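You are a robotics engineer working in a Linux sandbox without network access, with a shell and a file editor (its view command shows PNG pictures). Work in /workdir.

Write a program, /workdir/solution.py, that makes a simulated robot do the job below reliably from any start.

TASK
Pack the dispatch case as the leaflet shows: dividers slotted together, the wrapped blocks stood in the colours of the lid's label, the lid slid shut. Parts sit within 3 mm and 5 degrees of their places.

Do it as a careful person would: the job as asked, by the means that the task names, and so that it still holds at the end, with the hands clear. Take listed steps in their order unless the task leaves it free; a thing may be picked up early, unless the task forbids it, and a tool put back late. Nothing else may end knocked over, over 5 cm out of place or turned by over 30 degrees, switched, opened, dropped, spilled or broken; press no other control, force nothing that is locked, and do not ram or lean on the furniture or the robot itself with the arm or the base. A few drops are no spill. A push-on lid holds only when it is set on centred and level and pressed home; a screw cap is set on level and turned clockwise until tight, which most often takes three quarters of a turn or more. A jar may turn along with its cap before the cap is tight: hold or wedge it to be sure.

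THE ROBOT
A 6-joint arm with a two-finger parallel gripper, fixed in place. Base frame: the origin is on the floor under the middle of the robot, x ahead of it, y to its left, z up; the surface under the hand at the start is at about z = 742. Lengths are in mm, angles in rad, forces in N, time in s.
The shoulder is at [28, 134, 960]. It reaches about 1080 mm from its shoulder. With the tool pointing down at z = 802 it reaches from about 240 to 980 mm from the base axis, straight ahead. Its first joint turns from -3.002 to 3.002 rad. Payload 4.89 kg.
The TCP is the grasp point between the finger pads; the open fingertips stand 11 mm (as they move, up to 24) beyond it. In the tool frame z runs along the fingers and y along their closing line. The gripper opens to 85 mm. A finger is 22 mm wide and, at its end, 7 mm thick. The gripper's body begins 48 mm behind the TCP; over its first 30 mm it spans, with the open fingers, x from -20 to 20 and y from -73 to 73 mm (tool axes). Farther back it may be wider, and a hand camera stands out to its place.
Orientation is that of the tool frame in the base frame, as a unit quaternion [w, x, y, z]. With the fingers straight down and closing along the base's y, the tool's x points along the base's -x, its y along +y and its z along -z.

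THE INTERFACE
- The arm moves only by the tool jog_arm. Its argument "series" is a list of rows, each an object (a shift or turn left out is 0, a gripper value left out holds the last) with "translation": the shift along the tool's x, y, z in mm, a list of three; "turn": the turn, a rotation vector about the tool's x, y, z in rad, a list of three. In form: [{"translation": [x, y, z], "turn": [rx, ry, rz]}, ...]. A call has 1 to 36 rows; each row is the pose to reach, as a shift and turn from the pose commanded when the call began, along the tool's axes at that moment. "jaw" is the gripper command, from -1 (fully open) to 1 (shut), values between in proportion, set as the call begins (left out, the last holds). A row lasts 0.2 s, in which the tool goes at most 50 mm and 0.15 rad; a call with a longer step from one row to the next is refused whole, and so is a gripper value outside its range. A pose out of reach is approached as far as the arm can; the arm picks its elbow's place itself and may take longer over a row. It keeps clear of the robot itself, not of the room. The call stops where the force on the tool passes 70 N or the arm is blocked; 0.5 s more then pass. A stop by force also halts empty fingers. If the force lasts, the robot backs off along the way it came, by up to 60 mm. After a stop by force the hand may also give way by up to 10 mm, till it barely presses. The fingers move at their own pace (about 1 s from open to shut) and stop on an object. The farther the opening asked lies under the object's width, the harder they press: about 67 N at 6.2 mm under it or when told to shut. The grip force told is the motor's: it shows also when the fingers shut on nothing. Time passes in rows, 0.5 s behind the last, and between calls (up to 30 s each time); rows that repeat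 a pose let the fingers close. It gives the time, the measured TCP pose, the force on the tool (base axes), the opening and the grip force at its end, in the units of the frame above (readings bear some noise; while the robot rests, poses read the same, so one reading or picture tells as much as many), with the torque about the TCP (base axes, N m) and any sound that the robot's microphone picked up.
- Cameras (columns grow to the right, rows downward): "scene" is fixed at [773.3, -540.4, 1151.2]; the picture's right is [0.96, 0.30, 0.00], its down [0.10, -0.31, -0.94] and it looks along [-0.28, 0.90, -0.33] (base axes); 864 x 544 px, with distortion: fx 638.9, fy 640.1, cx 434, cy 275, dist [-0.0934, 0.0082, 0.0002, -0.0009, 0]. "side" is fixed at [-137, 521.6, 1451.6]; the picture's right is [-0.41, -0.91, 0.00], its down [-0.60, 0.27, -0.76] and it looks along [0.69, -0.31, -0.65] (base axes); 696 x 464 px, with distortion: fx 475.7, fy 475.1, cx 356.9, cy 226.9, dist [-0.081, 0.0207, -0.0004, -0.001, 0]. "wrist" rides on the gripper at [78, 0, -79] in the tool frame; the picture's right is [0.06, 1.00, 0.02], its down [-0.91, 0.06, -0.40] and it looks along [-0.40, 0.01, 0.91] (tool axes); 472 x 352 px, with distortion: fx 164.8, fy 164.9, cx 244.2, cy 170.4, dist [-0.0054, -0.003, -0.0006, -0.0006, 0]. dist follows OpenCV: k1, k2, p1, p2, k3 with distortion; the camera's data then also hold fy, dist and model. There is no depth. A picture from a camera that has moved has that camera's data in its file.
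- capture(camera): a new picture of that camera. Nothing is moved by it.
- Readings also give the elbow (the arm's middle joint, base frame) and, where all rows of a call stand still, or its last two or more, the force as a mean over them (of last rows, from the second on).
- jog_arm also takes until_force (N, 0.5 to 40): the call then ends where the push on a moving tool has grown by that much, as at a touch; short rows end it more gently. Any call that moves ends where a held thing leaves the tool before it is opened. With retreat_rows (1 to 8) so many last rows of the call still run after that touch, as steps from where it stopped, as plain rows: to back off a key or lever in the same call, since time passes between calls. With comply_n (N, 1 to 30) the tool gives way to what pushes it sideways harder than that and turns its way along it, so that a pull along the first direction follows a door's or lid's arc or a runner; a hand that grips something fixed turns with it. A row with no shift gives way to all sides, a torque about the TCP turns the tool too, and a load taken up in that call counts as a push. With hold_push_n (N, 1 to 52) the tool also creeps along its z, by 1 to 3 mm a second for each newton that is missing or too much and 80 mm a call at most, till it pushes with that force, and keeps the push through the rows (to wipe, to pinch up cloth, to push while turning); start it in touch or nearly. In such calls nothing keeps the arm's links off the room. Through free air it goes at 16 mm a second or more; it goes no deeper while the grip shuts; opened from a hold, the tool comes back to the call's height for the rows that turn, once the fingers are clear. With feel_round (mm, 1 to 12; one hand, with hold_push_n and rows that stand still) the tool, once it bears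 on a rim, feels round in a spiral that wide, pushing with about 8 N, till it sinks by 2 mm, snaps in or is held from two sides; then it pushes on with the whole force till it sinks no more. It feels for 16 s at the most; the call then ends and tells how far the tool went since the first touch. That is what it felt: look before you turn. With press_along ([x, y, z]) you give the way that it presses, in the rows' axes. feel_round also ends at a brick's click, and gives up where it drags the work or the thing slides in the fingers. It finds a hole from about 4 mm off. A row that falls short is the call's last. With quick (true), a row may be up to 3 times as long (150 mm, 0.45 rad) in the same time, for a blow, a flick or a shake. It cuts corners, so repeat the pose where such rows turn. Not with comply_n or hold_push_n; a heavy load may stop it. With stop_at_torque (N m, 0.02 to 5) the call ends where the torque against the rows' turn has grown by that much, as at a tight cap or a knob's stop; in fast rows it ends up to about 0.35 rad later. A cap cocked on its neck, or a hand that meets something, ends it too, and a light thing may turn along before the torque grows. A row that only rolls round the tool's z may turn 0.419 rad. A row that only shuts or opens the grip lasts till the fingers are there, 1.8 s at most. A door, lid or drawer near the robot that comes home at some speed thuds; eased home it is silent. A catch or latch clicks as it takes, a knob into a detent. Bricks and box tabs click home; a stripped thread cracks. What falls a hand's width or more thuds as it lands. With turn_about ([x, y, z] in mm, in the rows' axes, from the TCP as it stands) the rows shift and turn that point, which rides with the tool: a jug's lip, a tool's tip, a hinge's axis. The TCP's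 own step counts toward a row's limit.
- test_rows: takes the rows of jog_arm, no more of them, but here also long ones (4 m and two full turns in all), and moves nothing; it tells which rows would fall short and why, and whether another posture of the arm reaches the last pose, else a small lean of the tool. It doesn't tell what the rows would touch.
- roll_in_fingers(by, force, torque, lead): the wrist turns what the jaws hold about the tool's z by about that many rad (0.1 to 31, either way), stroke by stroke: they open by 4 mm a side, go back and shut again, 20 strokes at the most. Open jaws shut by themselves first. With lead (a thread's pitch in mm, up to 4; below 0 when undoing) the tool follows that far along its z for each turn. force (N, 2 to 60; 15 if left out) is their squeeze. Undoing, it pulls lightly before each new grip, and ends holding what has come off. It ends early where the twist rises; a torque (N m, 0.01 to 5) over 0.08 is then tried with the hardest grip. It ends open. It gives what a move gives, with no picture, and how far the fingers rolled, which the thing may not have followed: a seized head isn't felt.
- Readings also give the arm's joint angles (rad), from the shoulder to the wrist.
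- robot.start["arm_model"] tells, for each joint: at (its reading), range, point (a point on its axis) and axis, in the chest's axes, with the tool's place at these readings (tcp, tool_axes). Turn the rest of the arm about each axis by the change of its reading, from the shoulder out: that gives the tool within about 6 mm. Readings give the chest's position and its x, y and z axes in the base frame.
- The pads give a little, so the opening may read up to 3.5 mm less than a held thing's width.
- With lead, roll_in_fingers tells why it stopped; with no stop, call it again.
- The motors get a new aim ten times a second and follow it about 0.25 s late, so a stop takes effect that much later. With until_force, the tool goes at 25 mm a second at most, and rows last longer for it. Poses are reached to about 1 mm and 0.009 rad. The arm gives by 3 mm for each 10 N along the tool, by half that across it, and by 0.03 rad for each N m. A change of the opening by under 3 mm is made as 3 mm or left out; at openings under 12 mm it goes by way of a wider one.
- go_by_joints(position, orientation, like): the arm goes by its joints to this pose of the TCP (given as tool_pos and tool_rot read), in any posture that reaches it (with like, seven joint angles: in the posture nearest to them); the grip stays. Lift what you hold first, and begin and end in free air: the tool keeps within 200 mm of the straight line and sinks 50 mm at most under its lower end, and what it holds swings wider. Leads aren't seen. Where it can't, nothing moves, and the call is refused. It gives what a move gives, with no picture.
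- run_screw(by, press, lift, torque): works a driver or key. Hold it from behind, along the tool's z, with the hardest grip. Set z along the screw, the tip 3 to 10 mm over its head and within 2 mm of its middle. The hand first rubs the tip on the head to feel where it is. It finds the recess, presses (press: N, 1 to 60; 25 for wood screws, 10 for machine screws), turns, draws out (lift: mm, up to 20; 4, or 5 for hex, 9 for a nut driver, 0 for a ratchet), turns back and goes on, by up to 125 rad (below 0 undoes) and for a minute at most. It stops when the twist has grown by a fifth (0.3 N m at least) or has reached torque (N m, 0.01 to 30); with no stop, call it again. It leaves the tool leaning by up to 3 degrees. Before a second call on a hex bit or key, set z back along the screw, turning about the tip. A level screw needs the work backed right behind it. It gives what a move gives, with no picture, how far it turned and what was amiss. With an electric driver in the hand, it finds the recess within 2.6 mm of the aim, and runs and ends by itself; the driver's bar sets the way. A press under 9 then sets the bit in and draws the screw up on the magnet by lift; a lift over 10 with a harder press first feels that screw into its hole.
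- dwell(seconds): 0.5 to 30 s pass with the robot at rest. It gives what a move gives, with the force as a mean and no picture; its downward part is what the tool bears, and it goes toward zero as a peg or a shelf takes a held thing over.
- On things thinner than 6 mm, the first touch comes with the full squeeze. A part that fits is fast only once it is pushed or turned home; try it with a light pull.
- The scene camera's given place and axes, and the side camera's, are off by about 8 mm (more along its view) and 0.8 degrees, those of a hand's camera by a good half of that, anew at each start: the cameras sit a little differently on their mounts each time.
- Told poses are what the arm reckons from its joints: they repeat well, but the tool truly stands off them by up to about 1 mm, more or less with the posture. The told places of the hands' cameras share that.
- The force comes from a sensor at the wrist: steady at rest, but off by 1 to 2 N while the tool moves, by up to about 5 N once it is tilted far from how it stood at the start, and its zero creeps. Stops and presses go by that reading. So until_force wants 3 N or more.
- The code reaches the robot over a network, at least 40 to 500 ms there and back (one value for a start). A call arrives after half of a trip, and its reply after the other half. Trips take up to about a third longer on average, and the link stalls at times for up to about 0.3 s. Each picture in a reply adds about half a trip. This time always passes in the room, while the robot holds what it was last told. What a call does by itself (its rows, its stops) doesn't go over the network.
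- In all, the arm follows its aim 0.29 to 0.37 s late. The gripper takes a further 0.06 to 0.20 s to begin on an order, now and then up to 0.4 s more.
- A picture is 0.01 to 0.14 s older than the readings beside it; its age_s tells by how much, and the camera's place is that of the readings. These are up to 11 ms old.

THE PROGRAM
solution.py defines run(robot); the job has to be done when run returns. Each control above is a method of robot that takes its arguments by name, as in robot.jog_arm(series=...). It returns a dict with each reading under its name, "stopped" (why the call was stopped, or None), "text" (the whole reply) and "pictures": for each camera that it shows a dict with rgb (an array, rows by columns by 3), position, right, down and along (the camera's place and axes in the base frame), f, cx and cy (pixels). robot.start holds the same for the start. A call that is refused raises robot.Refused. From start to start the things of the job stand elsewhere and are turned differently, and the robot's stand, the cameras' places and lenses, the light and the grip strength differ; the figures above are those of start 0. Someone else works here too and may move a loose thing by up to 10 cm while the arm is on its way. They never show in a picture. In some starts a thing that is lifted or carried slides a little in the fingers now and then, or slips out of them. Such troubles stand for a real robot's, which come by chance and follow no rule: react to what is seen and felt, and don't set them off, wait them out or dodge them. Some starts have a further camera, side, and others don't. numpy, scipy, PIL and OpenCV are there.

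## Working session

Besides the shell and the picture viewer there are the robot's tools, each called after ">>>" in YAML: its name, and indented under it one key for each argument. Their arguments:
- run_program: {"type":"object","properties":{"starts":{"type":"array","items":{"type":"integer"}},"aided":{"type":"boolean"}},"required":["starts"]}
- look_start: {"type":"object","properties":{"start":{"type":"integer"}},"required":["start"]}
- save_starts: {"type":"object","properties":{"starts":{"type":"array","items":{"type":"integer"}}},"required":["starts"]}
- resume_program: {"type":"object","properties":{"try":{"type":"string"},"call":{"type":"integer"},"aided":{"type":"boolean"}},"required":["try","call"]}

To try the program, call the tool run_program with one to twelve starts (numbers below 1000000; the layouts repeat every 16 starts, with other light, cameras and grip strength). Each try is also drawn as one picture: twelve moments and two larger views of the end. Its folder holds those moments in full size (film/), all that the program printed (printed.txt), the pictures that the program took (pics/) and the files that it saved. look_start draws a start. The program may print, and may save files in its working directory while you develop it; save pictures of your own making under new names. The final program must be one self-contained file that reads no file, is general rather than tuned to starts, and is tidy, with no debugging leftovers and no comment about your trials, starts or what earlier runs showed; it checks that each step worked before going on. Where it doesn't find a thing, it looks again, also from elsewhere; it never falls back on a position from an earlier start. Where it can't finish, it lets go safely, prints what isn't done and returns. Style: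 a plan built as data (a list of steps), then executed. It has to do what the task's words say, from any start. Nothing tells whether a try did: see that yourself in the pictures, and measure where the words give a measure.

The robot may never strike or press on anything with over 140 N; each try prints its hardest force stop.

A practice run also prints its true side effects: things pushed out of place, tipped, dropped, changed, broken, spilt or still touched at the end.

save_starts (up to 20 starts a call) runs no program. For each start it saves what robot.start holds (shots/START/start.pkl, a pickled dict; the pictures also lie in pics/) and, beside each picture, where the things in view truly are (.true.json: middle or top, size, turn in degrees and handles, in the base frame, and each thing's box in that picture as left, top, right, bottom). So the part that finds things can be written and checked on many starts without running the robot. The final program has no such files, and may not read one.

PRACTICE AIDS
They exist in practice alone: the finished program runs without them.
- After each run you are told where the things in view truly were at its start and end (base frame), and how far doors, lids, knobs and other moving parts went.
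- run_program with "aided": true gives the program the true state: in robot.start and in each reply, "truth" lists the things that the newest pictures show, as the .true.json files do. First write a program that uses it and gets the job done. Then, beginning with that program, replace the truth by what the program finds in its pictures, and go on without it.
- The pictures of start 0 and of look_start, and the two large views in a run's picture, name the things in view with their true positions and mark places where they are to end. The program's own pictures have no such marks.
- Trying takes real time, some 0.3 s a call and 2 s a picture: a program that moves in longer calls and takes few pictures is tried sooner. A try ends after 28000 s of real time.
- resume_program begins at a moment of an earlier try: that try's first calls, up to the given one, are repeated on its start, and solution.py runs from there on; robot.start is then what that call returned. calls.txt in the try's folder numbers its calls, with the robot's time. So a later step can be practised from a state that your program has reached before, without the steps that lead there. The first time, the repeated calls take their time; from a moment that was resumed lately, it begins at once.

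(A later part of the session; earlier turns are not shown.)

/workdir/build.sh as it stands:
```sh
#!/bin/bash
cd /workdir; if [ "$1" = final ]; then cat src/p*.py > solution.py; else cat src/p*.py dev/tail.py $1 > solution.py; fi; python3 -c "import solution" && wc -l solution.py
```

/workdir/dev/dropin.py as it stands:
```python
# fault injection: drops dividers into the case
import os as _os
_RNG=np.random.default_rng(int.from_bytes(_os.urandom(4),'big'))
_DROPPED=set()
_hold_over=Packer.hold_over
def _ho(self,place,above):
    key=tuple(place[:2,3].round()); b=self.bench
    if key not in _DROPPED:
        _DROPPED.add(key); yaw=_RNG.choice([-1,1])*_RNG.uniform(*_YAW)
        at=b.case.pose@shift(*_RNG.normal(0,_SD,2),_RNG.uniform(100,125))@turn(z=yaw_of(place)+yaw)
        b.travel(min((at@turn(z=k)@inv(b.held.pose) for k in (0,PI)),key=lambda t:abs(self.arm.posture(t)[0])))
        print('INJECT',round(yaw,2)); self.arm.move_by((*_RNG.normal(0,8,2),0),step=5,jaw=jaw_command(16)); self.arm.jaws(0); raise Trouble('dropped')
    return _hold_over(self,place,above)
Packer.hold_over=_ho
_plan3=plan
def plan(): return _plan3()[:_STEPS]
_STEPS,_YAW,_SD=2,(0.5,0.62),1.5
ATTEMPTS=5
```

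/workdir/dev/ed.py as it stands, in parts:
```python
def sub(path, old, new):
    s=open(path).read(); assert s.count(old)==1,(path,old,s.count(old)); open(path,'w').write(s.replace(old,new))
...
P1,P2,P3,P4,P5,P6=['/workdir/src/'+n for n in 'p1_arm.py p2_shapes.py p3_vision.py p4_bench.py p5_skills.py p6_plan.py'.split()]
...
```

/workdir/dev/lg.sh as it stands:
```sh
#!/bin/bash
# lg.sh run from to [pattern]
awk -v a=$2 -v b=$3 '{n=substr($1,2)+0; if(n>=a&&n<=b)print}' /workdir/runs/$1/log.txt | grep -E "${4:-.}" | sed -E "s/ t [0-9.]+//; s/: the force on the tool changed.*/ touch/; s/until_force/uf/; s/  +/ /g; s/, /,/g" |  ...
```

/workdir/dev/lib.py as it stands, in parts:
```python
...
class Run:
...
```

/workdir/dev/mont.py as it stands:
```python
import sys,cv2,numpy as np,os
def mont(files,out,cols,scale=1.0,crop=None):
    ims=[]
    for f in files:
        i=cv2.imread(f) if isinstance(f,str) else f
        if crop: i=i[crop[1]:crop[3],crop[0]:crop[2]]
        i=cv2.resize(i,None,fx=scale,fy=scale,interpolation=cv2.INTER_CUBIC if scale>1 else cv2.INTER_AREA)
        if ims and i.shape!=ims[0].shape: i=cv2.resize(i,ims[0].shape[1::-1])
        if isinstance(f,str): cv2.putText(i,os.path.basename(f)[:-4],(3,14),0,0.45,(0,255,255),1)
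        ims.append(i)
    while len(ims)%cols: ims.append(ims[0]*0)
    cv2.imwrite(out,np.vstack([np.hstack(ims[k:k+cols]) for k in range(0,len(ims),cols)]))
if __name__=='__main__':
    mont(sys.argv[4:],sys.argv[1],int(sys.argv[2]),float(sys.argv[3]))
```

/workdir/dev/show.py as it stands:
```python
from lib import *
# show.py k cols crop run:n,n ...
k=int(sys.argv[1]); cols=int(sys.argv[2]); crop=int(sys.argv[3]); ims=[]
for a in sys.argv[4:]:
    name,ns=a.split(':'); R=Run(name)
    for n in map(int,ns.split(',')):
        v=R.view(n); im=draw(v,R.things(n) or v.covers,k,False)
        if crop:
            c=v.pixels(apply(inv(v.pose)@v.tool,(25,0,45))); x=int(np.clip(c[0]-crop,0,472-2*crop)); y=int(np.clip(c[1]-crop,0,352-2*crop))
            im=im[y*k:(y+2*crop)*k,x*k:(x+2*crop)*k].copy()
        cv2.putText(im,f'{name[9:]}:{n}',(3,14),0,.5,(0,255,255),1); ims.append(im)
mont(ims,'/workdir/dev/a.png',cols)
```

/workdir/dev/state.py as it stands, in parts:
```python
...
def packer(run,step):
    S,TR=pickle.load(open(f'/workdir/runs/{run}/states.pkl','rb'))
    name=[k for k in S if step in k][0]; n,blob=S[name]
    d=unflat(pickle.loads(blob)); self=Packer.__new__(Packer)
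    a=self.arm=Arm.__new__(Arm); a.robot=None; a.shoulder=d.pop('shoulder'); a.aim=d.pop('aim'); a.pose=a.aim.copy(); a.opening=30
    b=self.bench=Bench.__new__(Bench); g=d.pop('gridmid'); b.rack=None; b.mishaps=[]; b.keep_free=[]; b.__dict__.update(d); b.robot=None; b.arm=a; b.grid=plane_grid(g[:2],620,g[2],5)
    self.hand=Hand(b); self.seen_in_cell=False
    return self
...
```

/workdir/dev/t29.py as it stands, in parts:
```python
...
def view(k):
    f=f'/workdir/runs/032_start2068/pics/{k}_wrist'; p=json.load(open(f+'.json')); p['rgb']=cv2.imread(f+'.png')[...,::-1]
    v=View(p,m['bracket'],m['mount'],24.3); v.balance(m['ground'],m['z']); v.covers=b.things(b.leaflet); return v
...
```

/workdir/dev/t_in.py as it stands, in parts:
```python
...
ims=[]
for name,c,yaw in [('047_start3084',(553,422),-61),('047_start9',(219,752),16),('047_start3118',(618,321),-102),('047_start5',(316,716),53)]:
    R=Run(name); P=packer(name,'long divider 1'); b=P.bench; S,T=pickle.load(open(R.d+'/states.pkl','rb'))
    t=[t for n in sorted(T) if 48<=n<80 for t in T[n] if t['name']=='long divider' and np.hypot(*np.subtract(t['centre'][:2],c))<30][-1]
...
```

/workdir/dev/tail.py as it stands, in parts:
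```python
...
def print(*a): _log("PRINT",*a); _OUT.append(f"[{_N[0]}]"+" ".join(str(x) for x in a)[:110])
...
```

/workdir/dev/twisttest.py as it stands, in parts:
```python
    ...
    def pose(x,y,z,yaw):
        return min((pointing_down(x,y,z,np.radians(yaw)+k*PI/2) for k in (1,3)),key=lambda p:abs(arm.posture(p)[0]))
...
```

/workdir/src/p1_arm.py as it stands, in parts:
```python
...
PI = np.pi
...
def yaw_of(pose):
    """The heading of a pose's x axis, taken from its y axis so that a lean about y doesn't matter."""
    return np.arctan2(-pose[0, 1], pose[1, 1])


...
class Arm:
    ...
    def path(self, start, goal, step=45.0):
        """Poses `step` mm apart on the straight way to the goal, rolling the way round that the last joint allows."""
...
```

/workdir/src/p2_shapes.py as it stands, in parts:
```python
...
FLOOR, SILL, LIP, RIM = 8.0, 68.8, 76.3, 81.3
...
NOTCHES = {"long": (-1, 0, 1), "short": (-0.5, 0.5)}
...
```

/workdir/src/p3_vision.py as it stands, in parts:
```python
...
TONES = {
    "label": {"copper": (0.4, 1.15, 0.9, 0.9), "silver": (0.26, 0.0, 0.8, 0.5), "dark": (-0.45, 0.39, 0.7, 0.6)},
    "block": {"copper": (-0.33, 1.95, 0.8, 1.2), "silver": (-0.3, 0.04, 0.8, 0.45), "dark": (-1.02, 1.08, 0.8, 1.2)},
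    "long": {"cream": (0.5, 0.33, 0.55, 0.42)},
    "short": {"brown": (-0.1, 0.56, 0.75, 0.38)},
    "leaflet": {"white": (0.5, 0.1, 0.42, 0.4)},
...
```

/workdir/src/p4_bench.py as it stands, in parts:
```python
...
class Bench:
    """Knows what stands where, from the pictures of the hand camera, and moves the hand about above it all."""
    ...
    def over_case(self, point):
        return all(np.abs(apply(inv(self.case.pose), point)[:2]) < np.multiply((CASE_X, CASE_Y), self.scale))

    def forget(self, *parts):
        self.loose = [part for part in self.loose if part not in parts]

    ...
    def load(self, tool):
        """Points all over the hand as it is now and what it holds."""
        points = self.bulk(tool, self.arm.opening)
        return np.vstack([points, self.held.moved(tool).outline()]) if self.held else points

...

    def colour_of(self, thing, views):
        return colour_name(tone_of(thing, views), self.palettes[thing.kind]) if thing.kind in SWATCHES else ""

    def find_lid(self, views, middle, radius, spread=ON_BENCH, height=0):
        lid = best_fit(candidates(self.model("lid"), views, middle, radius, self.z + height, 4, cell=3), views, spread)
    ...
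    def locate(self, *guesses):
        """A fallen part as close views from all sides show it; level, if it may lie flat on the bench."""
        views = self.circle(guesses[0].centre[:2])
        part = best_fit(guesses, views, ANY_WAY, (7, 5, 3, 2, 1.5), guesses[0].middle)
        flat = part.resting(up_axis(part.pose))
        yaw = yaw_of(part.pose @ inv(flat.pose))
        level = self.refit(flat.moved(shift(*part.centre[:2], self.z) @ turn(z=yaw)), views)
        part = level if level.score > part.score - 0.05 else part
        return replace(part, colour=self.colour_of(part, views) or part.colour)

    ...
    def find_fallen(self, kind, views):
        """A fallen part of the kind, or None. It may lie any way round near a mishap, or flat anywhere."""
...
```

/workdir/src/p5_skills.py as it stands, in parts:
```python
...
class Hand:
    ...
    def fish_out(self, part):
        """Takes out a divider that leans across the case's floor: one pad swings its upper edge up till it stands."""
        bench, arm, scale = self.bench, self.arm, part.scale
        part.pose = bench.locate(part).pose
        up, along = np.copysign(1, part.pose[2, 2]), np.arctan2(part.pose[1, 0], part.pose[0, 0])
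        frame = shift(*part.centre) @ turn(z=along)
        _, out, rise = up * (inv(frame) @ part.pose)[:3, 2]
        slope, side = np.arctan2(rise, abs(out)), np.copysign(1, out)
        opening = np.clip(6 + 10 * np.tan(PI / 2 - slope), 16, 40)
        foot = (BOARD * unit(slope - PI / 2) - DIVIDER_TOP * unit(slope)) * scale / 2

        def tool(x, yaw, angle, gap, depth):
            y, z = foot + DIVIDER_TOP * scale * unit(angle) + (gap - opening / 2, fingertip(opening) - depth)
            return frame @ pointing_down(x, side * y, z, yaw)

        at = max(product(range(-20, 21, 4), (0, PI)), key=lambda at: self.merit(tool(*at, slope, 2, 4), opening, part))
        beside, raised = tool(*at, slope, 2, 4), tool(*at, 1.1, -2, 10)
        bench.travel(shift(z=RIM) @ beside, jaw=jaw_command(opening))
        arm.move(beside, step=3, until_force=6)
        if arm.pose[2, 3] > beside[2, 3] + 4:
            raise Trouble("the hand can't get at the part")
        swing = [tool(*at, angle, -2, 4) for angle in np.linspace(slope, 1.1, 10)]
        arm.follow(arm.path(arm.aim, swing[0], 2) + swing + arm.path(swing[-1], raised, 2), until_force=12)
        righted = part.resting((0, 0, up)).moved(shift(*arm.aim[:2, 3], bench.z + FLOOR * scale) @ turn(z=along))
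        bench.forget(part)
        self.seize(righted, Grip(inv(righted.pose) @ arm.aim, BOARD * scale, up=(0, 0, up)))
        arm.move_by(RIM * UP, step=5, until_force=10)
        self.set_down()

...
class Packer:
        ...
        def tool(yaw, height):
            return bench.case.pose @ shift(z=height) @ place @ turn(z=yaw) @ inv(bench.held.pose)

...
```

```bash
cd /workdir && cat dev/lib.py | head -80 && cat dev/ed.py && cat dev/tail.py | head -80
```

```text
import glob,sys,time,pickle
sys.path.insert(0,'/workdir/dev')
for f in sorted(glob.glob('/workdir/src/p*.py')): exec(compile(open(f).read(),f,'exec'))
from mont import mont
np.set_printoptions(precision=2,suppress=True,linewidth=200)
def draw(view,things,k=2,mask=True):
    im=cv2.resize(view.rgb[...,::-1].astype('u1'),None,fx=k,fy=k,interpolation=cv2.INTER_CUBIC)
    if mask:
        m=cv2.resize(view.free.astype('u1'),None,fx=k,fy=k); cv2.drawContours(im,cv2.findContours(m,cv2.RETR_LIST,1)[0],-1,(255,0,0),1)
    for t in things:
        P=t.points(t.shape.points); uv,s=view.shows(apply(inv(view.pose),P)); s&=~t.hides(view.pose[:3,3],P)
        for u in ((uv[s]+.5)*k-.5).round().astype(int): cv2.circle(im,tuple(map(int,u)),0 if k<3 else 1,(0,255,0),-1)
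    return im
def desc(t): return f"{t.kind} {t.colour} {t.pose[:3,3]} yaw {np.degrees(yaw_of(t.pose)):.1f} s {t.scale:.3f} sc {t.score:.2f}"
def load7(s):
    C=pickle.load(open('/workdir/dev/cal.pkl','rb'))
    T,log=pickle.load(open(f'/workdir/runs/007_start{s}/data.pkl','rb'))
    mount,lp,cp,sc=C[s]; br=inv(log[0][2])@told_pose(log[0][1])
    V=[View(p,br,mount,op) for tag,p,tool,op,aim in log]
    lid,case=Thing('lid',lp,sc),Thing('case',cp,sc)
    ring=lid.points([[(*(unit(a)*(115,95)),0) for a in np.linspace(0,2*PI,60)]])
    g=np.median(np.vstack([t[k] for t,k in (v.tones(ring) for v in V[:1]+V[10:14])]),0)
    for v in V: v.balance(g,cp[2,3]); v.covers=[case]
    return T,V,lid,case
import json,os
class Run:
    def __init__(s,name):
        s.d=f'/workdir/runs/{name}'; s.meta,s.fits=pickle.load(open(s.d+'/views.pkl','rb'))
    def view(s,n,mount=None):
        m=s.meta[n]; f=sorted(glob.glob(s.d+'/pics/*_wrist.png'),key=lambda x:int(os.path.basename(x).split('_')[0]))[-len(s.meta):][sorted(s.meta).index(n)][:-4]; p=json.load(open(f+'.json')); p['rgb']=cv2.imread(f+'.png')[...,::-1]
        v=View(p,m['bracket'],m['mount'] if mount is None else mount,m['opening']); v.balance(m['ground'],m['z']); v.covers=[Thing(*c) for c in m['covers']]; v.n=n
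        return v
    def things(s,n): return [Thing(k,p,sc,score,*r) for m,k,p,sc,score,by,*r in s.fits if m==n]
    def by(s,*names): return [n for n,m in s.meta.items() if m['by'] in names]
def sub(path, old, new):
    s=open(path).read(); assert s.count(old)==1,(path,old,s.count(old)); open(path,'w').write(s.replace(old,new))
def between(path, a, b, new):
    s=open(path).read(); i=s.index(a); j=s.index(b,i) if b else len(s); open(path,'w').write(s[:i]+new+s[j:])
P1,P2,P3,P4,P5,P6=['/workdir/src/'+n for n in 'p1_arm.py p2_shapes.py p3_vision.py p4_bench.py p5_skills.py p6_plan.py'.split()]
TAIL='/workdir/dev/tail.py'


# ======== development logging
import sys as _sys, time as _time, pickle as _pickle, builtins as _b, traceback as _tb
np.set_printoptions(precision=2, suppress=True, linewidth=200)
_L=[]; _FITS=[]; _N=[0]; _TR={}; _VIEWS={}; _B=[None]; _OUT=[]; _STATES={}; _TRUTHS={}
def _log(*a): _L.append(f"[{_N[0]}] "+" ".join(str(x) for x in a))
def print(*a): _log("PRINT",*a); _OUT.append(f"[{_N[0]}]"+" ".join(str(x) for x in a)[:110])
class _Robot:
    def __init__(s,r): s.r=r; s.last=None; s.start=r.start; s.Refused=r.Refused; s.truth(r.start)
    def truth(s,o,jaw=False):
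        for t in o.get('truth') or []:
            p=np.array(t['centre'],float); old=_TR.setdefault(t['name'],[])
            if not any(np.linalg.norm(p-q)<2.5 and abs(y-t.get('yaw',0))<2.5 for q,y in old):
                old.append((p,t.get('yaw',0))); _log("TRUTH",t['name'],t['centre'],t.get('yaw'),t.get('foot_top_z'))
        b=_B[0]
        if o.get('truth'): _TRUTHS[_N[0]]=o['truth']
        if b is not None and b.held and o.get('truth') and 'tool_pos' in o and not jaw:
            w,x,y,z=o['tool_rot']; T=shift(*o['tool_pos']); T[:3,:3]=Rotation.from_quat([x,y,z,w]).as_matrix()
            c=b.held.points((0,0,b.held.shape.top/2))
            ts=[(apply(inv(T),t['centre'])-c,t) for t in o['truth'] if b.held.kind in t['name']]
            if ts:
                d,t=min(ts,key=lambda a:np.linalg.norm(a[0]))
                if s.last is None: s.last=(d,t['tilt']); s.mine=np.linalg.norm(d)<10; s.mine and _log('INHAND',d,t['tilt'])
                elif s.mine and (np.linalg.norm(d-s.last[0])>2.3 or abs(t['tilt']-s.last[1])>2): s.last=(d,t['tilt']); _log('SLID',b.held.kind,d.round(1),t['tilt'])
        elif 'tool_pos' in o: s.last=None
    def __getattr__(s,n):
        def call(**k):
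            o=getattr(s.r,n)(**k); _N[0]+=1; s.truth(o,'jaw' in k)
            if n=='dwell': _log('dwell',o['gripper_force'])
            elif n!='capture':
                f=_sys._getframe(1)
                while f.f_code.co_name in ('follow','move','move_by','jaws','_follow'): f=f.f_back
                snd=[x for x in o['text'].split('\n') if 'sound' in x.lower() or 'reach' in x.lower() or 'thud' in x.lower() or 'click' in x.lower()]
                _log(f.f_code.co_name,f.f_lineno,len(k.get('series',[])),{a:round(b,2) if isinstance(b,float) else b for a,b in k.items() if a!='series'} or '','t',o['time'],o['tool_pos'],'F',o.get('mean force',o['ft_force']),'T',o['torque'],'op',o['opening'],o['gripper_force'],o['stopped'] or '',snd or '')
            return o
        return call
_settle=settle
def best_fit(guesses,views,*how):
    g=list(guesses); r=max((_settle(x,views,*how) for x in g),key=lambda t:t.score,default=None)
    return r and _note(g[0],r,views)
def settle(thing,views,*a,**k): return _note(thing,_settle(thing,views,*a,**k),views)
def _note(thing,r,views):
    f=_sys._getframe(2)
    while f.f_code.co_name in ('<genexpr>','<listcomp>','best_fit','refit','find_held','surest_first'): f=f.f_back
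    if len(views)<=8 and f.f_code.co_name not in('find_lid','bear_out','search_held'):
        d=inv(thing.pose)@r.pose
        _log('  fit',f.f_code.co_name,r.kind,r.colour,r.pose[:3,3],round(np.degrees(yaw_of(r.pose)),1),'d',d[:3,3],(rotvec(d)*1000).round(0),'sc',round(r.score,2))
        for v in views: _FITS.append((getattr(v,'n',0),r.kind,r.pose,r.scale,r.score,f.f_code.co_name,r.colour,r.fallen))
    return r
_sh=Hand.search_held
def _sh2(self,view):
    r=_sh(self,view); (lambda: _note(self.bench.held.moved(view.tool),r.moved(view.tool),[view]))(); return r
Hand.search_held=_sh2
_en=View.edges_near
def _en2(self,*a):
    r=_en(self,*a)
    if _sys._getframe(1).f_code.co_name=='block_is_pushed_up': _log('TOPEDGE',np.median(r,axis=1))
    return r
View.edges_near=_en2
_feel=Packer.feel
def _fl(self,*a):
    r=_feel(self,*a); _log('PRINT','proud',round(r,1)); return r
Packer.feel=_fl
_gap=Packer.lid_gap
def _gp(self):
    r=_gap(self); _log('PRINT','lid',round(r,1)); return r
Packer.lid_gap=_gp
_cor=Arm.correct
def _co(self,e,**k):
    _log('error',e[:3,3],rotvec(e)*1000); return _cor(self,e,**k)
Arm.correct=_co
_look=Bench.look
def _lk(self,*a,**k):
    v=_look(self,*a,**k); v.n=_N[0]; _B[0]=self
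    _VIEWS[v.n]=dict(opening=self.arm.opening,mount=self.mount.copy(),bracket=self.bracket,ground=self.ground,z=self.z,by=_sys._getframe(1).f_code.co_name,
        covers=[(c.kind,c.pose.copy(),c.scale,c.score,c.colour,c.fallen) for c in v.covers])
    return v
Bench.look=_lk
_stock=Bench.take_stock
```

```bash
cd /workdir && cat src/p1_arm.py; nproc
```

```text
"""Pack the dispatch case: slot the dividers in, stand the blocks as the lid's label shows, slide the lid shut.

Lengths are in mm, angles in rad, forces in N. A pose is a 4 x 4 matrix in the base frame.
"""
from contextlib import suppress
from copy import copy
from dataclasses import dataclass, replace
from functools import lru_cache
from itertools import combinations, groupby, islice, product

import cv2
import numpy as np
from scipy.ndimage import map_coordinates
from scipy.spatial.transform import Rotation

PI = np.pi
UP = np.array([0.0, 0.0, 1.0])


class Trouble(Exception):
    """A step did not go as it should; it may be tried again."""


class NoRoom(Trouble):
    """There is no place to draw a thing to."""


# ---------------------------------------------------------------- poses

def wrap(angle, period=2 * PI):
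    return (angle + period / 2) % period - period / 2


def unit(angle):
    return np.array([np.cos(angle), np.sin(angle)])


def shift(x=0.0, y=0.0, z=0.0):
    pose = np.eye(4)
    pose[:3, 3] = x, y, z
    return pose


def turn(x=0.0, y=0.0, z=0.0):
    pose = np.eye(4)
    pose[:3, :3] = cv2.Rodrigues(np.array([x, y, z], float))[0]
    return pose


def inv(pose):
    out = np.eye(4)
    out[:3, :3] = pose[:3, :3].T
    out[:3, 3] = -pose[:3, :3].T @ pose[:3, 3]
    return out


def apply(pose, points):
    return np.asarray(points) @ pose[:3, :3].T + pose[:3, 3]


def rotvec(pose):
    return Rotation.from_matrix(pose[:3, :3]).as_rotvec()


def yaw_of(pose):
    """The heading of a pose's x axis, taken from its y axis so that a lean about y doesn't matter."""
    return np.arctan2(-pose[0, 1], pose[1, 1])


def up_axis(pose):
    """The one of a pose's own six axis directions that points most upward."""
    return np.sign(pose[2, :3]) * (np.arange(3) == np.abs(pose[2, :3]).argmax())


def pointing_down(x, y, z, yaw, lean=0.0):
    """A tool pose with the hand camera towards `yaw`; `lean` swings the fingers away from the camera's side."""
    return shift(x, y, z) @ turn(z=yaw) @ turn(x=PI) @ turn(y=-lean)


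def backed_off(tool, by):
    """A tool pose drawn back as steeply as is possible without moving the pads sideways."""
    way = UP - tool[:3, 1] * tool[2, 1]
    return shift(*by * way / np.linalg.norm(way)) @ tool


# ---------------------------------------------------------------- the arm

UPPER_ARM, FOREARM, WRIST_ASIDE, WRIST_LINK, HAND_LENGTH = 425.0, 392.0, 134.0, 100.0, 242.0
ROLL_LIMIT, LEAST_REACH = 2.9, 300.0
FULL_OPENING, FINGER_HALF = 85.0, 11.0
LEAST_SHIFT, LEAST_TURN = 1.0, np.radians(0.5)


def fingertip(opening):
    """How far the fingertips stand beyond the TCP: they swing on links of 57.5 mm."""
    return np.sqrt(57.5 ** 2 - (opening / 2 - 5.7) ** 2) - 33.0


class Arm:
    """Moves the tool to poses in the base frame and keeps the latest readings."""

    def __init__(self, robot):
        self.robot = robot
        start = robot.start
        self.shoulder = np.add(start["chest position"], start["arm_model"]["point"][0])
        self.read(start)
        self.aim = self.pose.copy()

    def read(self, reply):
        w, x, y, z = reply["tool_rot"]
        self.pose = shift(*reply["tool_pos"])
        self.pose[:3, :3] = Rotation.from_quat([x, y, z, w]).as_matrix()
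        self.opening, self.squeeze = reply["opening"], reply["gripper_force"]
        self.force = np.array(reply.get("mean force", reply["ft_force"]), float)

    def bearing(self, point):
        return np.arctan2(point[1] - self.shoulder[1], point[0] - self.shoulder[0])

    def wrist(self, pose):
        """Where the three wrist joints lie at a tool pose, from the hand inward."""
        last = pose[:3, 3] - HAND_LENGTH * pose[:3, 2]
        x, y, _ = last - self.shoulder
        pan = np.arctan2(y, x) - np.arcsin(min(1.0, WRIST_ASIDE / np.hypot(x, y)))
        aside = np.array([-np.sin(pan), np.cos(pan), 0.0])
        link = np.cross(pose[:3, 2], aside)
        middle = last - WRIST_LINK * link / np.linalg.norm(link)
        return np.array([last, middle, middle - WRIST_ASIDE * aside])

    def posture(self, pose):
        """For a tool pose: the last joint's angle, and the reach that the arm has to spare."""
        last, middle, first = self.wrist(pose)
        x, z, link = pose[:3, 0], pose[:3, 2], last - middle
        return np.arctan2(x @ np.cross(link, z), -x @ link), UPPER_ARM + FOREARM - np.linalg.norm(first - self.shoulder)

    def reaches(self, *poses):
        return all(abs(roll) < ROLL_LIMIT and spare > 5 for roll, spare in map(self.posture, poses))

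    def nearer(self, pose, by):
        return shift(*-by * unit(self.bearing(pose[:3, 3]))) @ pose

    def within_reach(self, pose, spare=5):
        """The pose, drawn towards the shoulder as far as is needed to leave that much reach to spare."""
        for _ in range(150):
            if self.posture(pose)[1] < spare:
                pose = self.nearer(pose, 5)
        return pose

    def path(self, start, goal, step=45.0):
        """Poses `step` mm apart on the straight way to the goal, rolling the way round that the last joint allows."""
        axis = np.cross(start[:3, 2], goal[:3, 2])
        swing = axis / np.sinc(np.arctan2(np.linalg.norm(axis), start[:3, 2] @ goal[:3, 2]) / PI)
        twist = yaw_of(inv(turn(*swing) @ start) @ goal)
        before, untwisted, after = (self.posture(pose)[0] for pose in (start, goal @ turn(z=-twist), goal))
        about = after - before - wrap(untwisted - before)
        twist = about + wrap(twist - about)
        way = goal[:3, 3] - start[:3, 3]
        count = int(max(np.linalg.norm(way) / step, np.linalg.norm([twist, *swing]) / 0.145) - 1e-6) + 1
        poses = []
        for part in np.arange(1, count + 1) / count:
            pose = turn(*swing * part) @ start @ turn(z=twist * part)
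            pose[:3, 3] = start[:3, 3] + way * part
            poses.append(pose)
        return poses

    def follow(self, poses, **options):
        """Goes through the poses, one row each. False if the arm stopped or fell short."""
        for first in range(0, len(poses), 36):
            part = poses[first:first + 36]
            steps = [inv(self.aim) @ pose for pose in part]
            rows = [{"translation": s[:3, 3].tolist(), "turn": rotvec(s).tolist()} for s in steps]
            try:
                reply = self.robot.jog_arm(series=rows, **options)
            except self.robot.Refused as refusal:
                raise Trouble(f"the arm refused a move: {refusal}") from refusal
            self.read(reply)
            if reply["stopped"] or "out of reach" in reply["text"]:
                self.aim = self.pose.copy()
                return False
            self.aim = part[-1]
        return True

    def move(self, goal, step=45.0, rest=0, **options):
        """Goes straight to the goal by `step` mm a row and stands there for `rest` rows."""
        return self.follow(self.path(self.aim, goal, step) + [goal] * rest, **options)

    def move_by(self, way, **options):
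        return self.move(shift(*way) @ self.aim, **options)

    def correct(self, error, **options):
        """Makes up for an error, given in the tool's frame, in whole steps of the arm. Returns the steps made."""
        shifts, turns = np.fix(error[:3, 3] / LEAST_SHIFT + 0.4 * np.sign(error[:3, 3])), rotvec(error) / LEAST_TURN
        turns = np.fix(turns + 0.4 * np.sign(turns))
        steps = np.abs([shifts, turns]).max()
        if steps and not self.move(self.aim @ shift(*shifts * LEAST_SHIFT) @ turn(*turns * LEAST_TURN), **options):
            raise Trouble("the hand met something")
        return steps

    def jaws(self, opening):
        self.follow([self.aim], jaw=jaw_command(opening))

    def mean_squeeze(self):
        return np.mean([self.robot.dwell(seconds=0.5)["gripper_force"] for _ in range(3)] + [self.squeeze])


def jaw_command(opening):
    return float(np.clip(1 - 2 * opening / FULL_OPENING, -1, 1))

2
```

```bash
cd /workdir && cp -r src old/src_047 && cat > /tmp/e1.py <<'EOF'
import sys; sys.path.insert(0,'/workdir/dev')
from ed import *
sub(P4,'''    def colour_of(self, thing, views):
        return''','''    def colour_of(self, thing, views):
        if thing.kind in NOTCHES and thing.fallen and self.in_case(thing.centre):   # too shaded to tell
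            return next(iter(TONES[thing.kind]))
        return''')
sub(P4,'''    def forget(self, *parts):''','''    def in_case(self, point):
        return self.over_case(point) and point[2] < self.z + RIM / 2

    def forget(self, *parts):''')
EOF
python3 /tmp/e1.py && cat > dev/t_in2.py <<'EOF'
from state import *
for name,c in [('047_start3084',(553,422)),('047_start9',(219,752)),('047_start3118',(618,321)),('047_start5',(316,716))]:
    R=Run(name); P=packer(name,'long divider 1'); b=P.bench; S,T=pickle.load(open(R.d+'/states.pkl','rb'))
    t=[t for n in sorted(T) if 48<=n<80 for t in T[n] if t['name']=='long divider' and np.hypot(*np.subtract(t['centre'][:2],c))<30][-1]
    ns=[n for n in sorted(R.meta) if n>48]; V=[R.view(n) for n in ns[:30]]
    V=[v for v in V if np.linalg.norm(v.tool[:2,3]-c)<40][-4:]
    print(name,[v.n for v in V],t['centre'],t['yaw'],t['tilt'])
    b.circle=lambda *a,**k: V
    b.mishaps=[V[0].tool[:2,3]]
    loc=Bench.locate
    def _loc(*g):
        r=loc(b,*g); print('   locate',g[0].centre,round(g[0].score,2),'->',r.centre,round(np.degrees(yaw_of(r.pose))),r.pose[:3,2],round(r.score,2)); return r
    b.locate=_loc
    t0=time.time(); p=b.find_fallen('long',V); print('  found',p and (p.centre,p.score,p.colour,p.fallen),round(time.time()-t0))
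EOF
cd dev && timeout 550 python3 t_in2.py
```

```text
047_start3084 [70, 72, 74, 76] [552.0, 422.0, 757.0] -61.0 0
   locate [691.49 474.31 820.13] 0.36 -> [689.17 472.5  829.21] 143 [ 0.79 -0.61  0.06] 0.39
   locate [582.01 568.26 796.01] 0.35 -> [582.18 568.01 794.98] -38 [ 0.41  0.58 -0.7 ] 0.36
   locate [552.3  422.75 756.78] 0.84 -> [552.4  422.59 756.76] 119 [0. 0. 1.] 0.93
  found (array([552.4 , 422.59, 756.76]), np.float64(0.925051866243924), 'cream', np.False_) 100
047_start9 [70, 72, 74, 76] [220.0, 754.0, 765.0] 16.0 0
   locate [172.25 880.79 809.44] 0.36 -> [172.63 876.37 815.5 ] 175 [-0.98  0.03  0.17] 0.41
   locate [220.17 753.6  763.99] 0.84 -> [220.38 753.54 763.88] 16 [0. 0. 1.] 0.95
  found (array([220.38, 753.54, 763.88]), np.float64(0.945459125514535), 'cream', np.False_) 119
047_start3118 [83, 85, 95, 97] [620.0, 319.0, 775.0] -104.0 0
   locate [671.05 374.09 871.62] 0.49 -> [670.74 372.42 874.96] 59 [-0.53 -0.74 -0.42] 0.49
   locate [674.34 390.81 837.87] 0.47 -> [674.15 389.81 839.88] -121 [0.52 0.74 0.42] 0.47
   locate [698.   396.64 821.62] 0.43 -> [698.75 397.49 820.9 ] -43 [ 0.78 -0.59 -0.22] 0.4
   locate [618.63 318.73 774.13] 0.84 -> [618.66 318.41 773.81] 76 [0. 0. 1.] 0.92
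  found (array([618.66, 318.41, 773.81]), np.float64(0.9204601603212877), 'cream', np.False_) 125
047_start5 [94, 115, 117, 124] [316.0, 716.0, 764.0] 50.0 48
   locate [346.76 744.64 832.  ] 0.46 -> [346.82 744.68 831.52] -72 [ 0.32 -0.93 -0.18] 0.47
   locate [327.51 582.74 788.16] 0.41 -> [330.04 587.28 787.31] 177 [ 1.   -0.01  0.01] 0.42
   locate [377.54 613.22 772.72] 0.37 -> [383.12 610.25 766.36] -57 [-0.1  -0.94  0.32] 0.35
   locate [328.3  680.   782.72] 0.42 -> [335.41 681.15 779.98] -162 [0.11 0.36 0.93] 0.45
   locate [394.61 704.3  860.25] 0.4 -> [394.68 704.1  860.11] -72 [ 0.1  -0.34  0.94] 0.39
   locate [353.9  598.13 760.3 ] 0.57 -> [353.94 597.14 760.56] 69 [-0.98  0.1   0.19] 0.41
   locate [349.92 561.07 756.99] 0.5 -> [351.97 551.67 752.12] -158 [ 1.   -0.05 -0.04] 0.51
   locate [371.94 607.7  744.22] 0.45 -> [376.19 607.76 743.24] 150 [-0.05 -0.92 -0.38] 0.26
  found None 134
```

```bash
cd /workdir && cat > /tmp/e2.py <<'EOF'
import sys; sys.path.insert(0,'/workdir/dev')
from ed import *
sub(P4,'''        part = level if level.score > part.score - 0.05 else part
''','''        part = level if level.score > part.score - 0.05 and not self.in_case(part.centre) else part
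''')
sub(P5,'''        """Takes out a divider that leans across the case's floor: one pad swings its upper edge up till it stands."""''',
'''        """Takes out a divider that has dropped into the case. If it leans, one pad swings its upper edge up first."""''')
sub(P5,'''        opening = np.clip(6 + 10 * np.tan(PI / 2 - slope), 16, 40)
''','''        opening = np.clip(6 + 10 * np.tan(PI / 2 - slope), 16, 40)
        steep, last_gap = max(slope, 1.1), np.interp(slope, (1.1, PI / 2), (-2, 5))
''')
sub(P5,'''        beside, raised = tool(*at, slope, 2, 4), tool(*at, 1.1, -2, 10)
''','''        beside, raised = tool(*at, slope, max(2, last_gap), 4), tool(*at, steep, last_gap, 10)
''')
sub(P5,'''        swing = [tool(*at, angle, -2, 4) for angle in np.linspace(slope, 1.1, 10)]
''','''        swing = [tool(*at, angle, last_gap, 4) for angle in np.linspace(slope, steep, 10)]
''')
EOF
python3 /tmp/e2.py && ./build.sh dev/dropin.py && python3 dev/lint.py
```

```text
2124 solution.py
unused {'divider_shape', 'fallen_divider_shape'}
unused methods set()
unknown {'p.bench.__dict__'}
long lines []
```

>>> run_program:
  starts: [3084,9,3118,5]
  aided: true

```text
start 3084: the program ran to its end; ended at 522 s after 167 calls; force stops 0; side effects: none; picture: runs/048_start3084/film.png
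truly, at the start (base frame, mm): dispatch case middle [552.0, 420.0, 773.0], turned -31.0 degrees; long divider middle [356.0, 533.0, 753.0], turned -39.0 degrees; long divider middle [378.0, 559.0, 753.0], turned -39.0 degrees; short divider middle [291.0, 453.0, 753.0], turned -39.0 degrees; short divider middle [312.0, 480.0, 753.0], turned -39.0 degrees; short divider middle [334.0, 506.0, 753.0], turned -39.0 degrees; copper wrapped block middle [746.0, 178.0, 762.0], turned 143.0 degrees; silver wrapped block middle [651.0, 145.0, 762.0], turned -100.0 degrees; dark wrapped block middle [597.0, 69.0, 762.0], turned 39.0 degrees; silver wrapped block middle [570.0, 174.0, 762.0], turned 21.0 degrees; dark wrapped block middle [522.0, 258.0, 762.0], turned -7.0 degrees; copper wrapped block middle [706.0, 350.0, 762.0], turned 171.0 degrees; copper wrapped block middle [481.0, 202.0, 762.0], turned 168.0 degrees; dark wrapped block middle [823.0, 352.0, 762.0], turned -84.0 degrees; silver wrapped block middle [668.0, 80.0, 762.0], turned 62.0 degrees; dark wrapped block middle [472.0, 341.0, 762.0], turned 138.0 degrees
truly, at the end (base frame, mm): dispatch case middle [552.0, 420.0, 773.0], turned -31.0 degrees; long divider middle [561.0, 435.0, 757.0], turned -31.0 degrees; long divider middle [378.0, 559.0, 753.0], turned -39.0 degrees; short divider middle [291.0, 453.0, 753.0], turned -39.0 degrees; short divider middle [312.0, 480.0, 753.0], turned -39.0 degrees; short divider middle [334.0, 506.0, 753.0], turned -39.0 degrees; copper wrapped block middle [746.0, 178.0, 762.0], turned 143.0 degrees; silver wrapped block middle [651.0, 145.0, 762.0], turned -100.0 degrees; dark wrapped block middle [597.0, 69.0, 762.0], turned 39.0 degrees; silver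 wrapped block middle [570.0, 174.0, 762.0], turned 21.0 degrees; dark wrapped block middle [522.0, 258.0, 762.0], turned -7.0 degrees; copper wrapped block middle [706.0, 350.0, 762.0], turned 171.0 degrees; copper wrapped block middle [481.0, 202.0, 762.0], turned 168.0 degrees; dark wrapped block middle [823.0, 352.0, 762.0], turned -84.0 degrees; silver wrapped block middle [668.0, 80.0, 762.0], turned 62.0 degrees; dark wrapped block middle [472.0, 341.0, 762.0], turned 138.0 degrees
[167]The case is packed and shut. cpu 233

start 9: the program ran to its end; ended at 459 s after 153 calls; force stops 0; side effects: none; picture: runs/048_start9/film.png
truly, at the start (base frame, mm): dispatch case middle [227.0, 751.0, 782.0], turned -21.0 degrees; long divider middle [12.0, 728.0, 761.0], turned -5.0 degrees; long divider middle [15.0, 764.0, 761.0], turned -5.0 degrees; short divider middle [8.0, 620.0, 761.0], turned -5.0 degrees; short divider middle [6.0, 657.0, 761.0], turned -5.0 degrees; short divider middle [9.0, 692.0, 761.0], turned -5.0 degrees; copper wrapped block middle [609.0, 633.0, 770.0], turned 33.0 degrees; silver wrapped block middle [520.0, 629.0, 770.0], turned 168.0 degrees; dark wrapped block middle [471.0, 557.0, 770.0], turned -122.0 degrees; silver wrapped block middle [544.0, 533.0, 770.0], turned 118.0 degrees; dark wrapped block middle [303.0, 612.0, 770.0], turned 24.0 degrees; copper wrapped block middle [469.0, 723.0, 770.0], turned 115.0 degrees; copper wrapped block middle [416.0, 695.0, 770.0], turned 50.0 degrees; dark wrapped block middle [444.0, 484.0, 770.0], turned -157.0 degrees; silver wrapped block middle [400.0, 836.0, 770.0], turned -118.0 degrees; dark wrapped block middle [387.0, 609.0, 770.0], turned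 -67.0 degrees
truly, at the end (base frame, mm): dispatch case middle [227.0, 751.0, 782.0], turned -21.0 degrees; long divider middle [233.0, 768.0, 765.0], turned -21.0 degrees; long divider middle [369.0, 749.0, 757.0], turned 45.0 degrees; short divider middle [8.0, 620.0, 761.0], turned -5.0 degrees; short divider middle [6.0, 657.0, 761.0], turned -5.0 degrees; short divider middle [9.0, 692.0, 761.0], turned -5.0 degrees; copper wrapped block middle [609.0, 633.0, 770.0], turned 33.0 degrees; silver wrapped block middle [520.0, 629.0, 770.0], turned 168.0 degrees; dark wrapped block middle [471.0, 557.0, 770.0], turned -122.0 degrees; silver wrapped block middle [544.0, 533.0, 770.0], turned 118.0 degrees; dark wrapped block middle [303.0, 612.0, 770.0], turned 24.0 degrees; copper wrapped block middle [469.0, 723.0, 770.0], turned 115.0 degrees; copper wrapped block middle [416.0, 695.0, 770.0], turned 50.0 degrees; dark wrapped block middle [444.0, 484.0, 770.0], turned -157.0 degrees; silver wrapped block middle [400.0, 836.0, 770.0], turned -118.0 degrees; dark wrapped block middle [387.0, 609.0, 770.0], turned -67.0 degrees
[153]The case is packed and shut. cpu 239

start 3118: the program ran to its end; ended at 838 s after 231 calls; force stops 0; side effects: none; picture: runs/048_start3118/film.png
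truly, at the start (base frame, mm): dispatch case middle [615.0, 318.0, 791.0], turned 103.0 degrees; long divider middle [366.0, 441.0, 771.0], turned 131.0 degrees; long divider middle [473.0, 535.0, 771.0], turned -49.0 degrees; short divider middle [420.0, 488.0, 771.0], turned 131.0 degrees; short divider middle [393.0, 464.0, 771.0], turned -49.0 degrees; short divider middle [447.0, 511.0, 771.0], turned -49.0 degrees; copper wrapped block middle [652.0, 103.0, 780.0], turned 159.0 degrees; silver wrapped block middle [593.0, 72.0, 780.0], turned -102.0 degrees; dark wrapped block middle [665.0, -9.0, 780.0], turned -117.0 degrees; silver wrapped block middle [607.0, -23.0, 780.0], turned -10.0 degrees; dark wrapped block middle [764.0, 295.0, 780.0], turned -152.0 degrees; copper wrapped block middle [671.0, 184.0, 780.0], turned -73.0 degrees; copper wrapped block middle [875.0, 308.0, 780.0], turned -122.0 degrees; dark wrapped block middle [813.0, 26.0, 780.0], turned 114.0 degrees; silver wrapped block middle [755.0, 13.0, 780.0], turned 179.0 degrees; dark wrapped block middle [694.0, 68.0, 780.0], turned -174.0 degrees
truly, at the end (base frame, mm): dispatch case middle [615.0, 318.0, 791.0], turned 103.0 degrees; long divider middle [598.0, 313.0, 775.0], turned -77.0 degrees; long divider middle [473.0, 535.0, 771.0], turned -49.0 degrees; short divider middle [420.0, 488.0, 771.0], turned 131.0 degrees; short divider middle [393.0, 464.0, 771.0], turned -49.0 degrees; short divider middle [447.0, 511.0, 771.0], turned -49.0 degrees; copper wrapped block middle [652.0, 103.0, 780.0], turned 159.0 degrees; silver wrapped block middle [593.0, 72.0, 780.0], turned -102.0 degrees; dark wrapped block middle [665.0, -9.0, 780.0], turned -117.0 degrees; silver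 wrapped block middle [607.0, -23.0, 780.0], turned -10.0 degrees; dark wrapped block middle [764.0, 295.0, 780.0], turned -152.0 degrees; copper wrapped block middle [671.0, 184.0, 780.0], turned -73.0 degrees; copper wrapped block middle [875.0, 308.0, 780.0], turned -122.0 degrees; dark wrapped block middle [813.0, 26.0, 780.0], turned 114.0 degrees; silver wrapped block middle [755.0, 13.0, 780.0], turned 179.0 degrees; dark wrapped block middle [694.0, 68.0, 780.0], turned -174.0 degrees
[231]The case is packed and shut. cpu 458

start 5: the program ran to its end; ended at 422 s after 137 calls; force stops 0; side effects: none; picture: runs/048_start5/film.png
truly, at the start (base frame, mm): dispatch case middle [316.0, 716.0, 783.0], turned 18.0 degrees; long divider middle [134.0, 733.0, 763.0], turned -3.0 degrees; long divider middle [136.0, 767.0, 763.0], turned -3.0 degrees; short divider middle [116.0, 611.0, 759.0], turned -2.0 degrees; short divider middle [131.0, 666.0, 763.0], turned -3.0 degrees; short divider middle [133.0, 699.0, 763.0], turned -3.0 degrees; copper wrapped block middle [638.0, 787.0, 771.0], turned -96.0 degrees; silver wrapped block middle [738.0, 660.0, 771.0], turned 72.0 degrees; dark wrapped block middle [723.0, 499.0, 771.0], turned -80.0 degrees; silver wrapped block middle [494.0, 670.0, 771.0], turned 143.0 degrees; dark wrapped block middle [588.0, 578.0, 771.0], turned -171.0 degrees; copper wrapped block middle [429.0, 762.0, 771.0], turned -94.0 degrees; copper wrapped block middle [577.0, 658.0, 771.0], turned -126.0 degrees; dark wrapped block middle [709.0, 730.0, 771.0], turned -10.0 degrees; silver wrapped block middle [688.0, 628.0, 771.0], turned 178.0 degrees; dark wrapped block middle [561.0, 742.0, 771.0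], turned -61.0 degrees
truly, at the end (base frame, mm): dispatch case middle [316.0, 716.0, 783.0], turned 18.0 degrees; long divider middle [134.0, 733.0, 763.0], turned -3.0 degrees; long divider middle [311.0, 732.0, 767.0], turned 18.0 degrees; short divider middle [116.0, 611.0, 759.0], turned -2.0 degrees; short divider middle [131.0, 666.0, 763.0], turned -3.0 degrees; short divider middle [133.0, 699.0, 763.0], turned -3.0 degrees; copper wrapped block middle [638.0, 787.0, 771.0], turned -96.0 degrees; silver wrapped block middle [738.0, 660.0, 771.0], turned 72.0 degrees; dark wrapped block middle [723.0, 499.0, 771.0], turned -80.0 degrees; silver wrapped block middle [494.0, 670.0, 771.0], turned 143.0 degrees; dark wrapped block middle [588.0, 578.0, 771.0], turned -171.0 degrees; copper wrapped block middle [429.0, 762.0, 771.0], turned -94.0 degrees; copper wrapped block middle [577.0, 658.0, 771.0], turned -126.0 degrees; dark wrapped block middle [709.0, 730.0, 771.0], turned -10.0 degrees; silver wrapped block middle [688.0, 628.0, 771.0], turned 178.0 degrees; dark wrapped block middle [561.0, 742.0, 771.0], turned -61.0 degrees
[137]The case is packed and shut. cpu 201
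```

```bash
cd /workdir && for s in 3084 9 3118 5; do echo == $s; grep -E "PRINT|TRUTH long|fish_out|seize" runs/048_start$s/log.txt | cut -c1-150 | head -50; done
```

```text
== 3084
[0] TRUTH long divider [356.0, 533.0, 753.0] -39.0 [737.0, 770.0]
[0] TRUTH long divider [378.0, 559.0, 753.0] -39.0 [737.0, 770.0]
[37] PRINT proud -0.3
[45] PRINT slot in long divider 1: the part has slipped out of the fingers
[76] TRUTH long divider [355.0, 533.0, 774.0] -39.0 [758.0, 790.0]
[77] TRUTH long divider [555.0, 419.0, 871.0] 3.0 [855.0, 887.0]
[77] PRINT INJECT 0.58
[78] TRUTH long divider [552.0, 421.0, 757.0] 2.0 [741.0, 773.0]
[79] PRINT slot in long divider 1: dropped
[139] TRUTH long divider [551.0, 422.0, 777.0] 2.0 [760.0, 793.0]
[140] TRUTH long divider [858.0, 261.0, 813.0] 0.0 [796.0, 829.0]
[142] TRUTH long divider [858.0, 261.0, 809.0] 0.0 [792.0, 827.0]
[143] TRUTH long divider [858.0, 261.0, 750.0] 0.0 [733.0, 766.0]
[153] TRUTH long divider [858.0, 261.0, 770.0] 0.0 [754.0, 786.0]
[154] TRUTH long divider [561.0, 436.0, 852.0] -31.0 [836.0, 869.0]
[156] TRUTH long divider [561.0, 435.0, 843.0] -30.0 [827.0, 860.0]
[158] TRUTH long divider [561.0, 435.0, 827.0] -30.0 [811.0, 843.0]
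[159] TRUTH long divider [561.0, 434.0, 815.0] -30.0 [798.0, 831.0]
[160] TRUTH long divider [561.0, 434.0, 768.0] -30.0 [752.0, 784.0]
[161] TRUTH long divider [561.0, 435.0, 757.0] -31.0 [741.0, 773.0]
[167] PRINT proud -0.2
[167] PRINT The case is packed and shut.
== 9
[0] TRUTH long divider [12.0, 728.0, 761.0] -5.0 [744.0, 778.0]
[0] TRUTH long divider [15.0, 764.0, 761.0] -5.0 [744.0, 778.0]
[37] PRINT proud -1.6
[45] TRUTH long divider [15.0, 764.0, 781.0] -5.0 [764.0, 798.0]
[46] TRUTH long divider [225.0, 752.0, 877.0] 8.0 [860.0, 894.0]
[46] PRINT INJECT 0.51
[47] TRUTH long divider [225.0, 745.0, 765.0] 10.0 [748.0, 782.0]
[48] PRINT slot in long divider 1: dropped
[96] fish_out 1509 28 {'until_force': 6} t 302.9 [245.1, 748.8, 801.9] F [0.3, -0.2, 0.3] T [0.03, 0.06, 0.02] op 16.0 0.0  
[97] fish_out 1513 14 {'until_force': 12} t 306.6 [245.0, 748.4, 795.8] F [0.5, 0.0, 0.4] T [0.01, 0.07, 0.02] op 16.0 0.1  
[99] TRUTH long divider [225.0, 745.0, 847.0] 10.0 [830.0, 864.0]
[99] fish_out 1517 17 {'until_force': 10} t 312.6 [245.1, 748.6, 877.4] F [0.5, -0.3, -0.6] T [0.05, 0.07, -0.01] op 6.1 50.6  
[100] TRUTH long divider [368.0, 749.0, 823.0] 45.0 [805.0, 840.0]
[102] TRUTH long divider [368.0, 749.0, 820.0] 45.0 [802.0, 837.0]
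[103] TRUTH long divider [369.0, 749.0, 757.0] 45.0 [740.0, 774.0]
[109] PRINT slot in long divider 1: the part is not where it was
[138] TRUTH long divider [12.0, 728.0, 781.0] -5.0 [764.0, 798.0]
[139] TRUTH long divider [233.0, 769.0, 865.0] -21.0 [848.0, 883.0]
[141] TRUTH long divider [232.0, 768.0, 854.0] -21.0 [837.0, 872.0]
[144] TRUTH long divider [234.0, 768.0, 837.0] -21.0 [820.0, 854.0]
[145] TRUTH long divider [234.0, 768.0, 824.0] -21.0 [807.0, 841.0]
[146] TRUTH long divider [234.0, 768.0, 778.0] -21.0 [761.0, 796.0]
[147] TRUTH long divider [233.0, 768.0, 765.0] -21.0 [748.0, 782.0]
[153] PRINT proud 0.1
[153] PRINT The case is packed and shut.
== 3118
[0] TRUTH long divider [366.0, 441.0, 771.0] 131.0 [754.0, 788.0]
[0] TRUTH long divider [473.0, 535.0, 771.0] -49.0 [754.0, 788.0]
[37] PRINT proud -0.2
[45] TRUTH long divider [366.0, 441.0, 790.0] 132.0 [774.0, 807.0]
[46] TRUTH long divider [614.0, 319.0, 871.0] 138.0 [853.0, 888.0]
[46] PRINT INJECT 0.6
[47] TRUTH long divider [617.0, 323.0, 775.0] 140.0 [758.0, 791.0]
[48] PRINT slot in long divider 1: dropped
[113] fish_out 1509 28 {'until_force': 6} t 402.4 [616.6, 323.3, 810.8] F [-0.5, -0.2, -0.1] T [0.06, -0.09, 0.01] op 16.0 0.1  
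[114] fish_out 1513 14 {'until_force': 12} t 406.2 [616.8, 323.4, 805.1] F [-0.2, -0.1, -0.1] T [0.02, -0.03, 0.03] op 16.0 0.0  
[116] fish_out 1517 17 {'until_force': 10} t 410.8 [616.3, 323.2, 851.1] F [-0.5, -0.6, -0.7] T [0.08, -0.06, -0.01] op 0.0 62.3 stopped in row 10: th
[118] PRINT slot in long divider 1: the part has slipped out of the fingers
[203] TRUTH long divider [617.0, 323.0, 795.0] 141.0 [778.0, 812.0]
[204] TRUTH long divider [869.0, 178.0, 832.0] 180.0 [815.0, 849.0]
[206] TRUTH long divider [869.0, 178.0, 829.0] 180.0 [812.0, 847.0]
[207] TRUTH long divider [869.0, 178.0, 767.0] 180.0 [750.0, 785.0]
[217] TRUTH long divider [868.0, 178.0, 786.0] 180.0 [769.0, 803.0]
[218] TRUTH long divider [597.0, 314.0, 874.0] -76.0 [856.0, 891.0]
[220] TRUTH long divider [597.0, 314.0, 865.0] -76.0 [847.0, 882.0]
[222] TRUTH long divider [597.0, 314.0, 848.0] -76.0 [830.0, 865.0]
[223] TRUTH long divider [597.0, 314.0, 834.0] -76.0 [817.0, 852.0]
[224] TRUTH long divider [597.0, 314.0, 789.0] -76.0 [772.0, 806.0]
[225] TRUTH long divider [597.0, 313.0, 775.0] -76.0 [758.0, 791.0]
[231] PRINT proud 0.0
[231] PRINT The case is packed and shut.
== 5
[0] TRUTH long divider [134.0, 733.0, 763.0] -3.0 [747.0, 779.0]
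[0] TRUTH long divider [136.0, 767.0, 763.0] -3.0 [747.0, 779.0]
[37] PRINT proud 0.1
[45] TRUTH long divider [136.0, 767.0, 783.0] -3.0 [767.0, 799.0]
[46] TRUTH long divider [315.0, 716.0, 861.0] 48.0 [844.0, 877.0]
[46] PRINT INJECT 0.53
[47] TRUTH long divider [312.0, 715.0, 766.0] 54.0 [751.0, 782.0]
[48] PRINT slot in long divider 1: dropped
[105] fish_out 1509 28 {'until_force': 6} t 346.9 [306.4, 713.8, 800.3] F [0.2, -0.5, -0.3] T [0.08, 0.04, 0.04] op 16.0 0.1  
[106] fish_out 1513 15 {'until_force': 12} t 350.7 [308.3, 713.4, 794.1] F [-0.2, -0.5, -0.4] T [0.08, -0.02, 0.03] op 16.0 0.0  
[108] TRUTH long divider [311.0, 716.0, 847.0] 54.0 [831.0, 863.0]
[108] fish_out 1517 17 {'until_force': 10} t 356.6 [308.6, 712.5, 875.1] F [0.1, -0.4, -1.0] T [0.09, 0.01, 0.03] op 5.6 55.0  
[109] TRUTH long divider [239.0, 562.0, 824.0] 0.0 [807.0, 840.0]
[111] TRUTH long divider [239.0, 561.0, 821.0] 0.0 [804.0, 837.0]
[112] TRUTH long divider [239.0, 561.0, 759.0] 0.0 [743.0, 775.0]
[122] TRUTH long divider [239.0, 561.0, 779.0] 0.0 [763.0, 795.0]
[123] TRUTH long divider [311.0, 733.0, 862.0] 18.0 [846.0, 878.0]
[125] TRUTH long divider [311.0, 733.0, 853.0] 18.0 [837.0, 869.0]
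[128] TRUTH long divider [311.0, 733.0, 835.0] 18.0 [819.0, 851.0]
[129] TRUTH long divider [310.0, 732.0, 823.0] 18.0 [807.0, 839.0]
[130] TRUTH long divider [310.0, 733.0, 777.0] 18.0 [761.0, 793.0]
[131] TRUTH long divider [311.0, 732.0, 767.0] 18.0 [751.0, 783.0]
[137] PRINT proud -0.5
[137] PRINT The case is packed and shut.
```

```bash
cd /workdir && dev/lg.sh 048_start9 100 140 'fit|PRINT|stock|loose' 200 | head -30; python3 dev/show.py 2 2 0 048_start9:107,109 2>&1 | tail -3
```

```text
[101] fit _sh2 long cream [382.08 762.69 805.59] 44.9 d [ 0. 0.16 -0. ] [-0. 0. -1.] sc 0.61
[109] fit inspect long cream [376.26 756.13 739.64] -135.1 d [ 7.84 -0.14 -0.04] [ 0. 0. -1.] sc 0.59
[109] PRINT slot in long divider 1: the part is not where it was
[130] fit check_case case [226.82 751.51 739.68] -21.4 d [0.12 0.11 0. ] [ 0. 0. -3.] sc 0.86
[130] fit divider_is_seated long [233.89 769.56 747.91] -21.4 d [-0. 1.37 0. ] [0. 0. 0.] sc 0.12
[134] fit inspect long cream [ 12.58 728.25 743.53] 175.1 d [-0.18 -0.08 0.13] [ 0. 0. -0.] sc 0.94
[140] fit check_case case [226.81 751.3 739.68] -21.4 d [ 0.06 -0.2 0. ] [ 0. 0. -0.] sc 0.9
[140] fit check_held long cream [233.48 769.05 848.11] 158.8 d [ 0. -0.23 0. ] [ 0. 0. -1.] sc 0.78
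```

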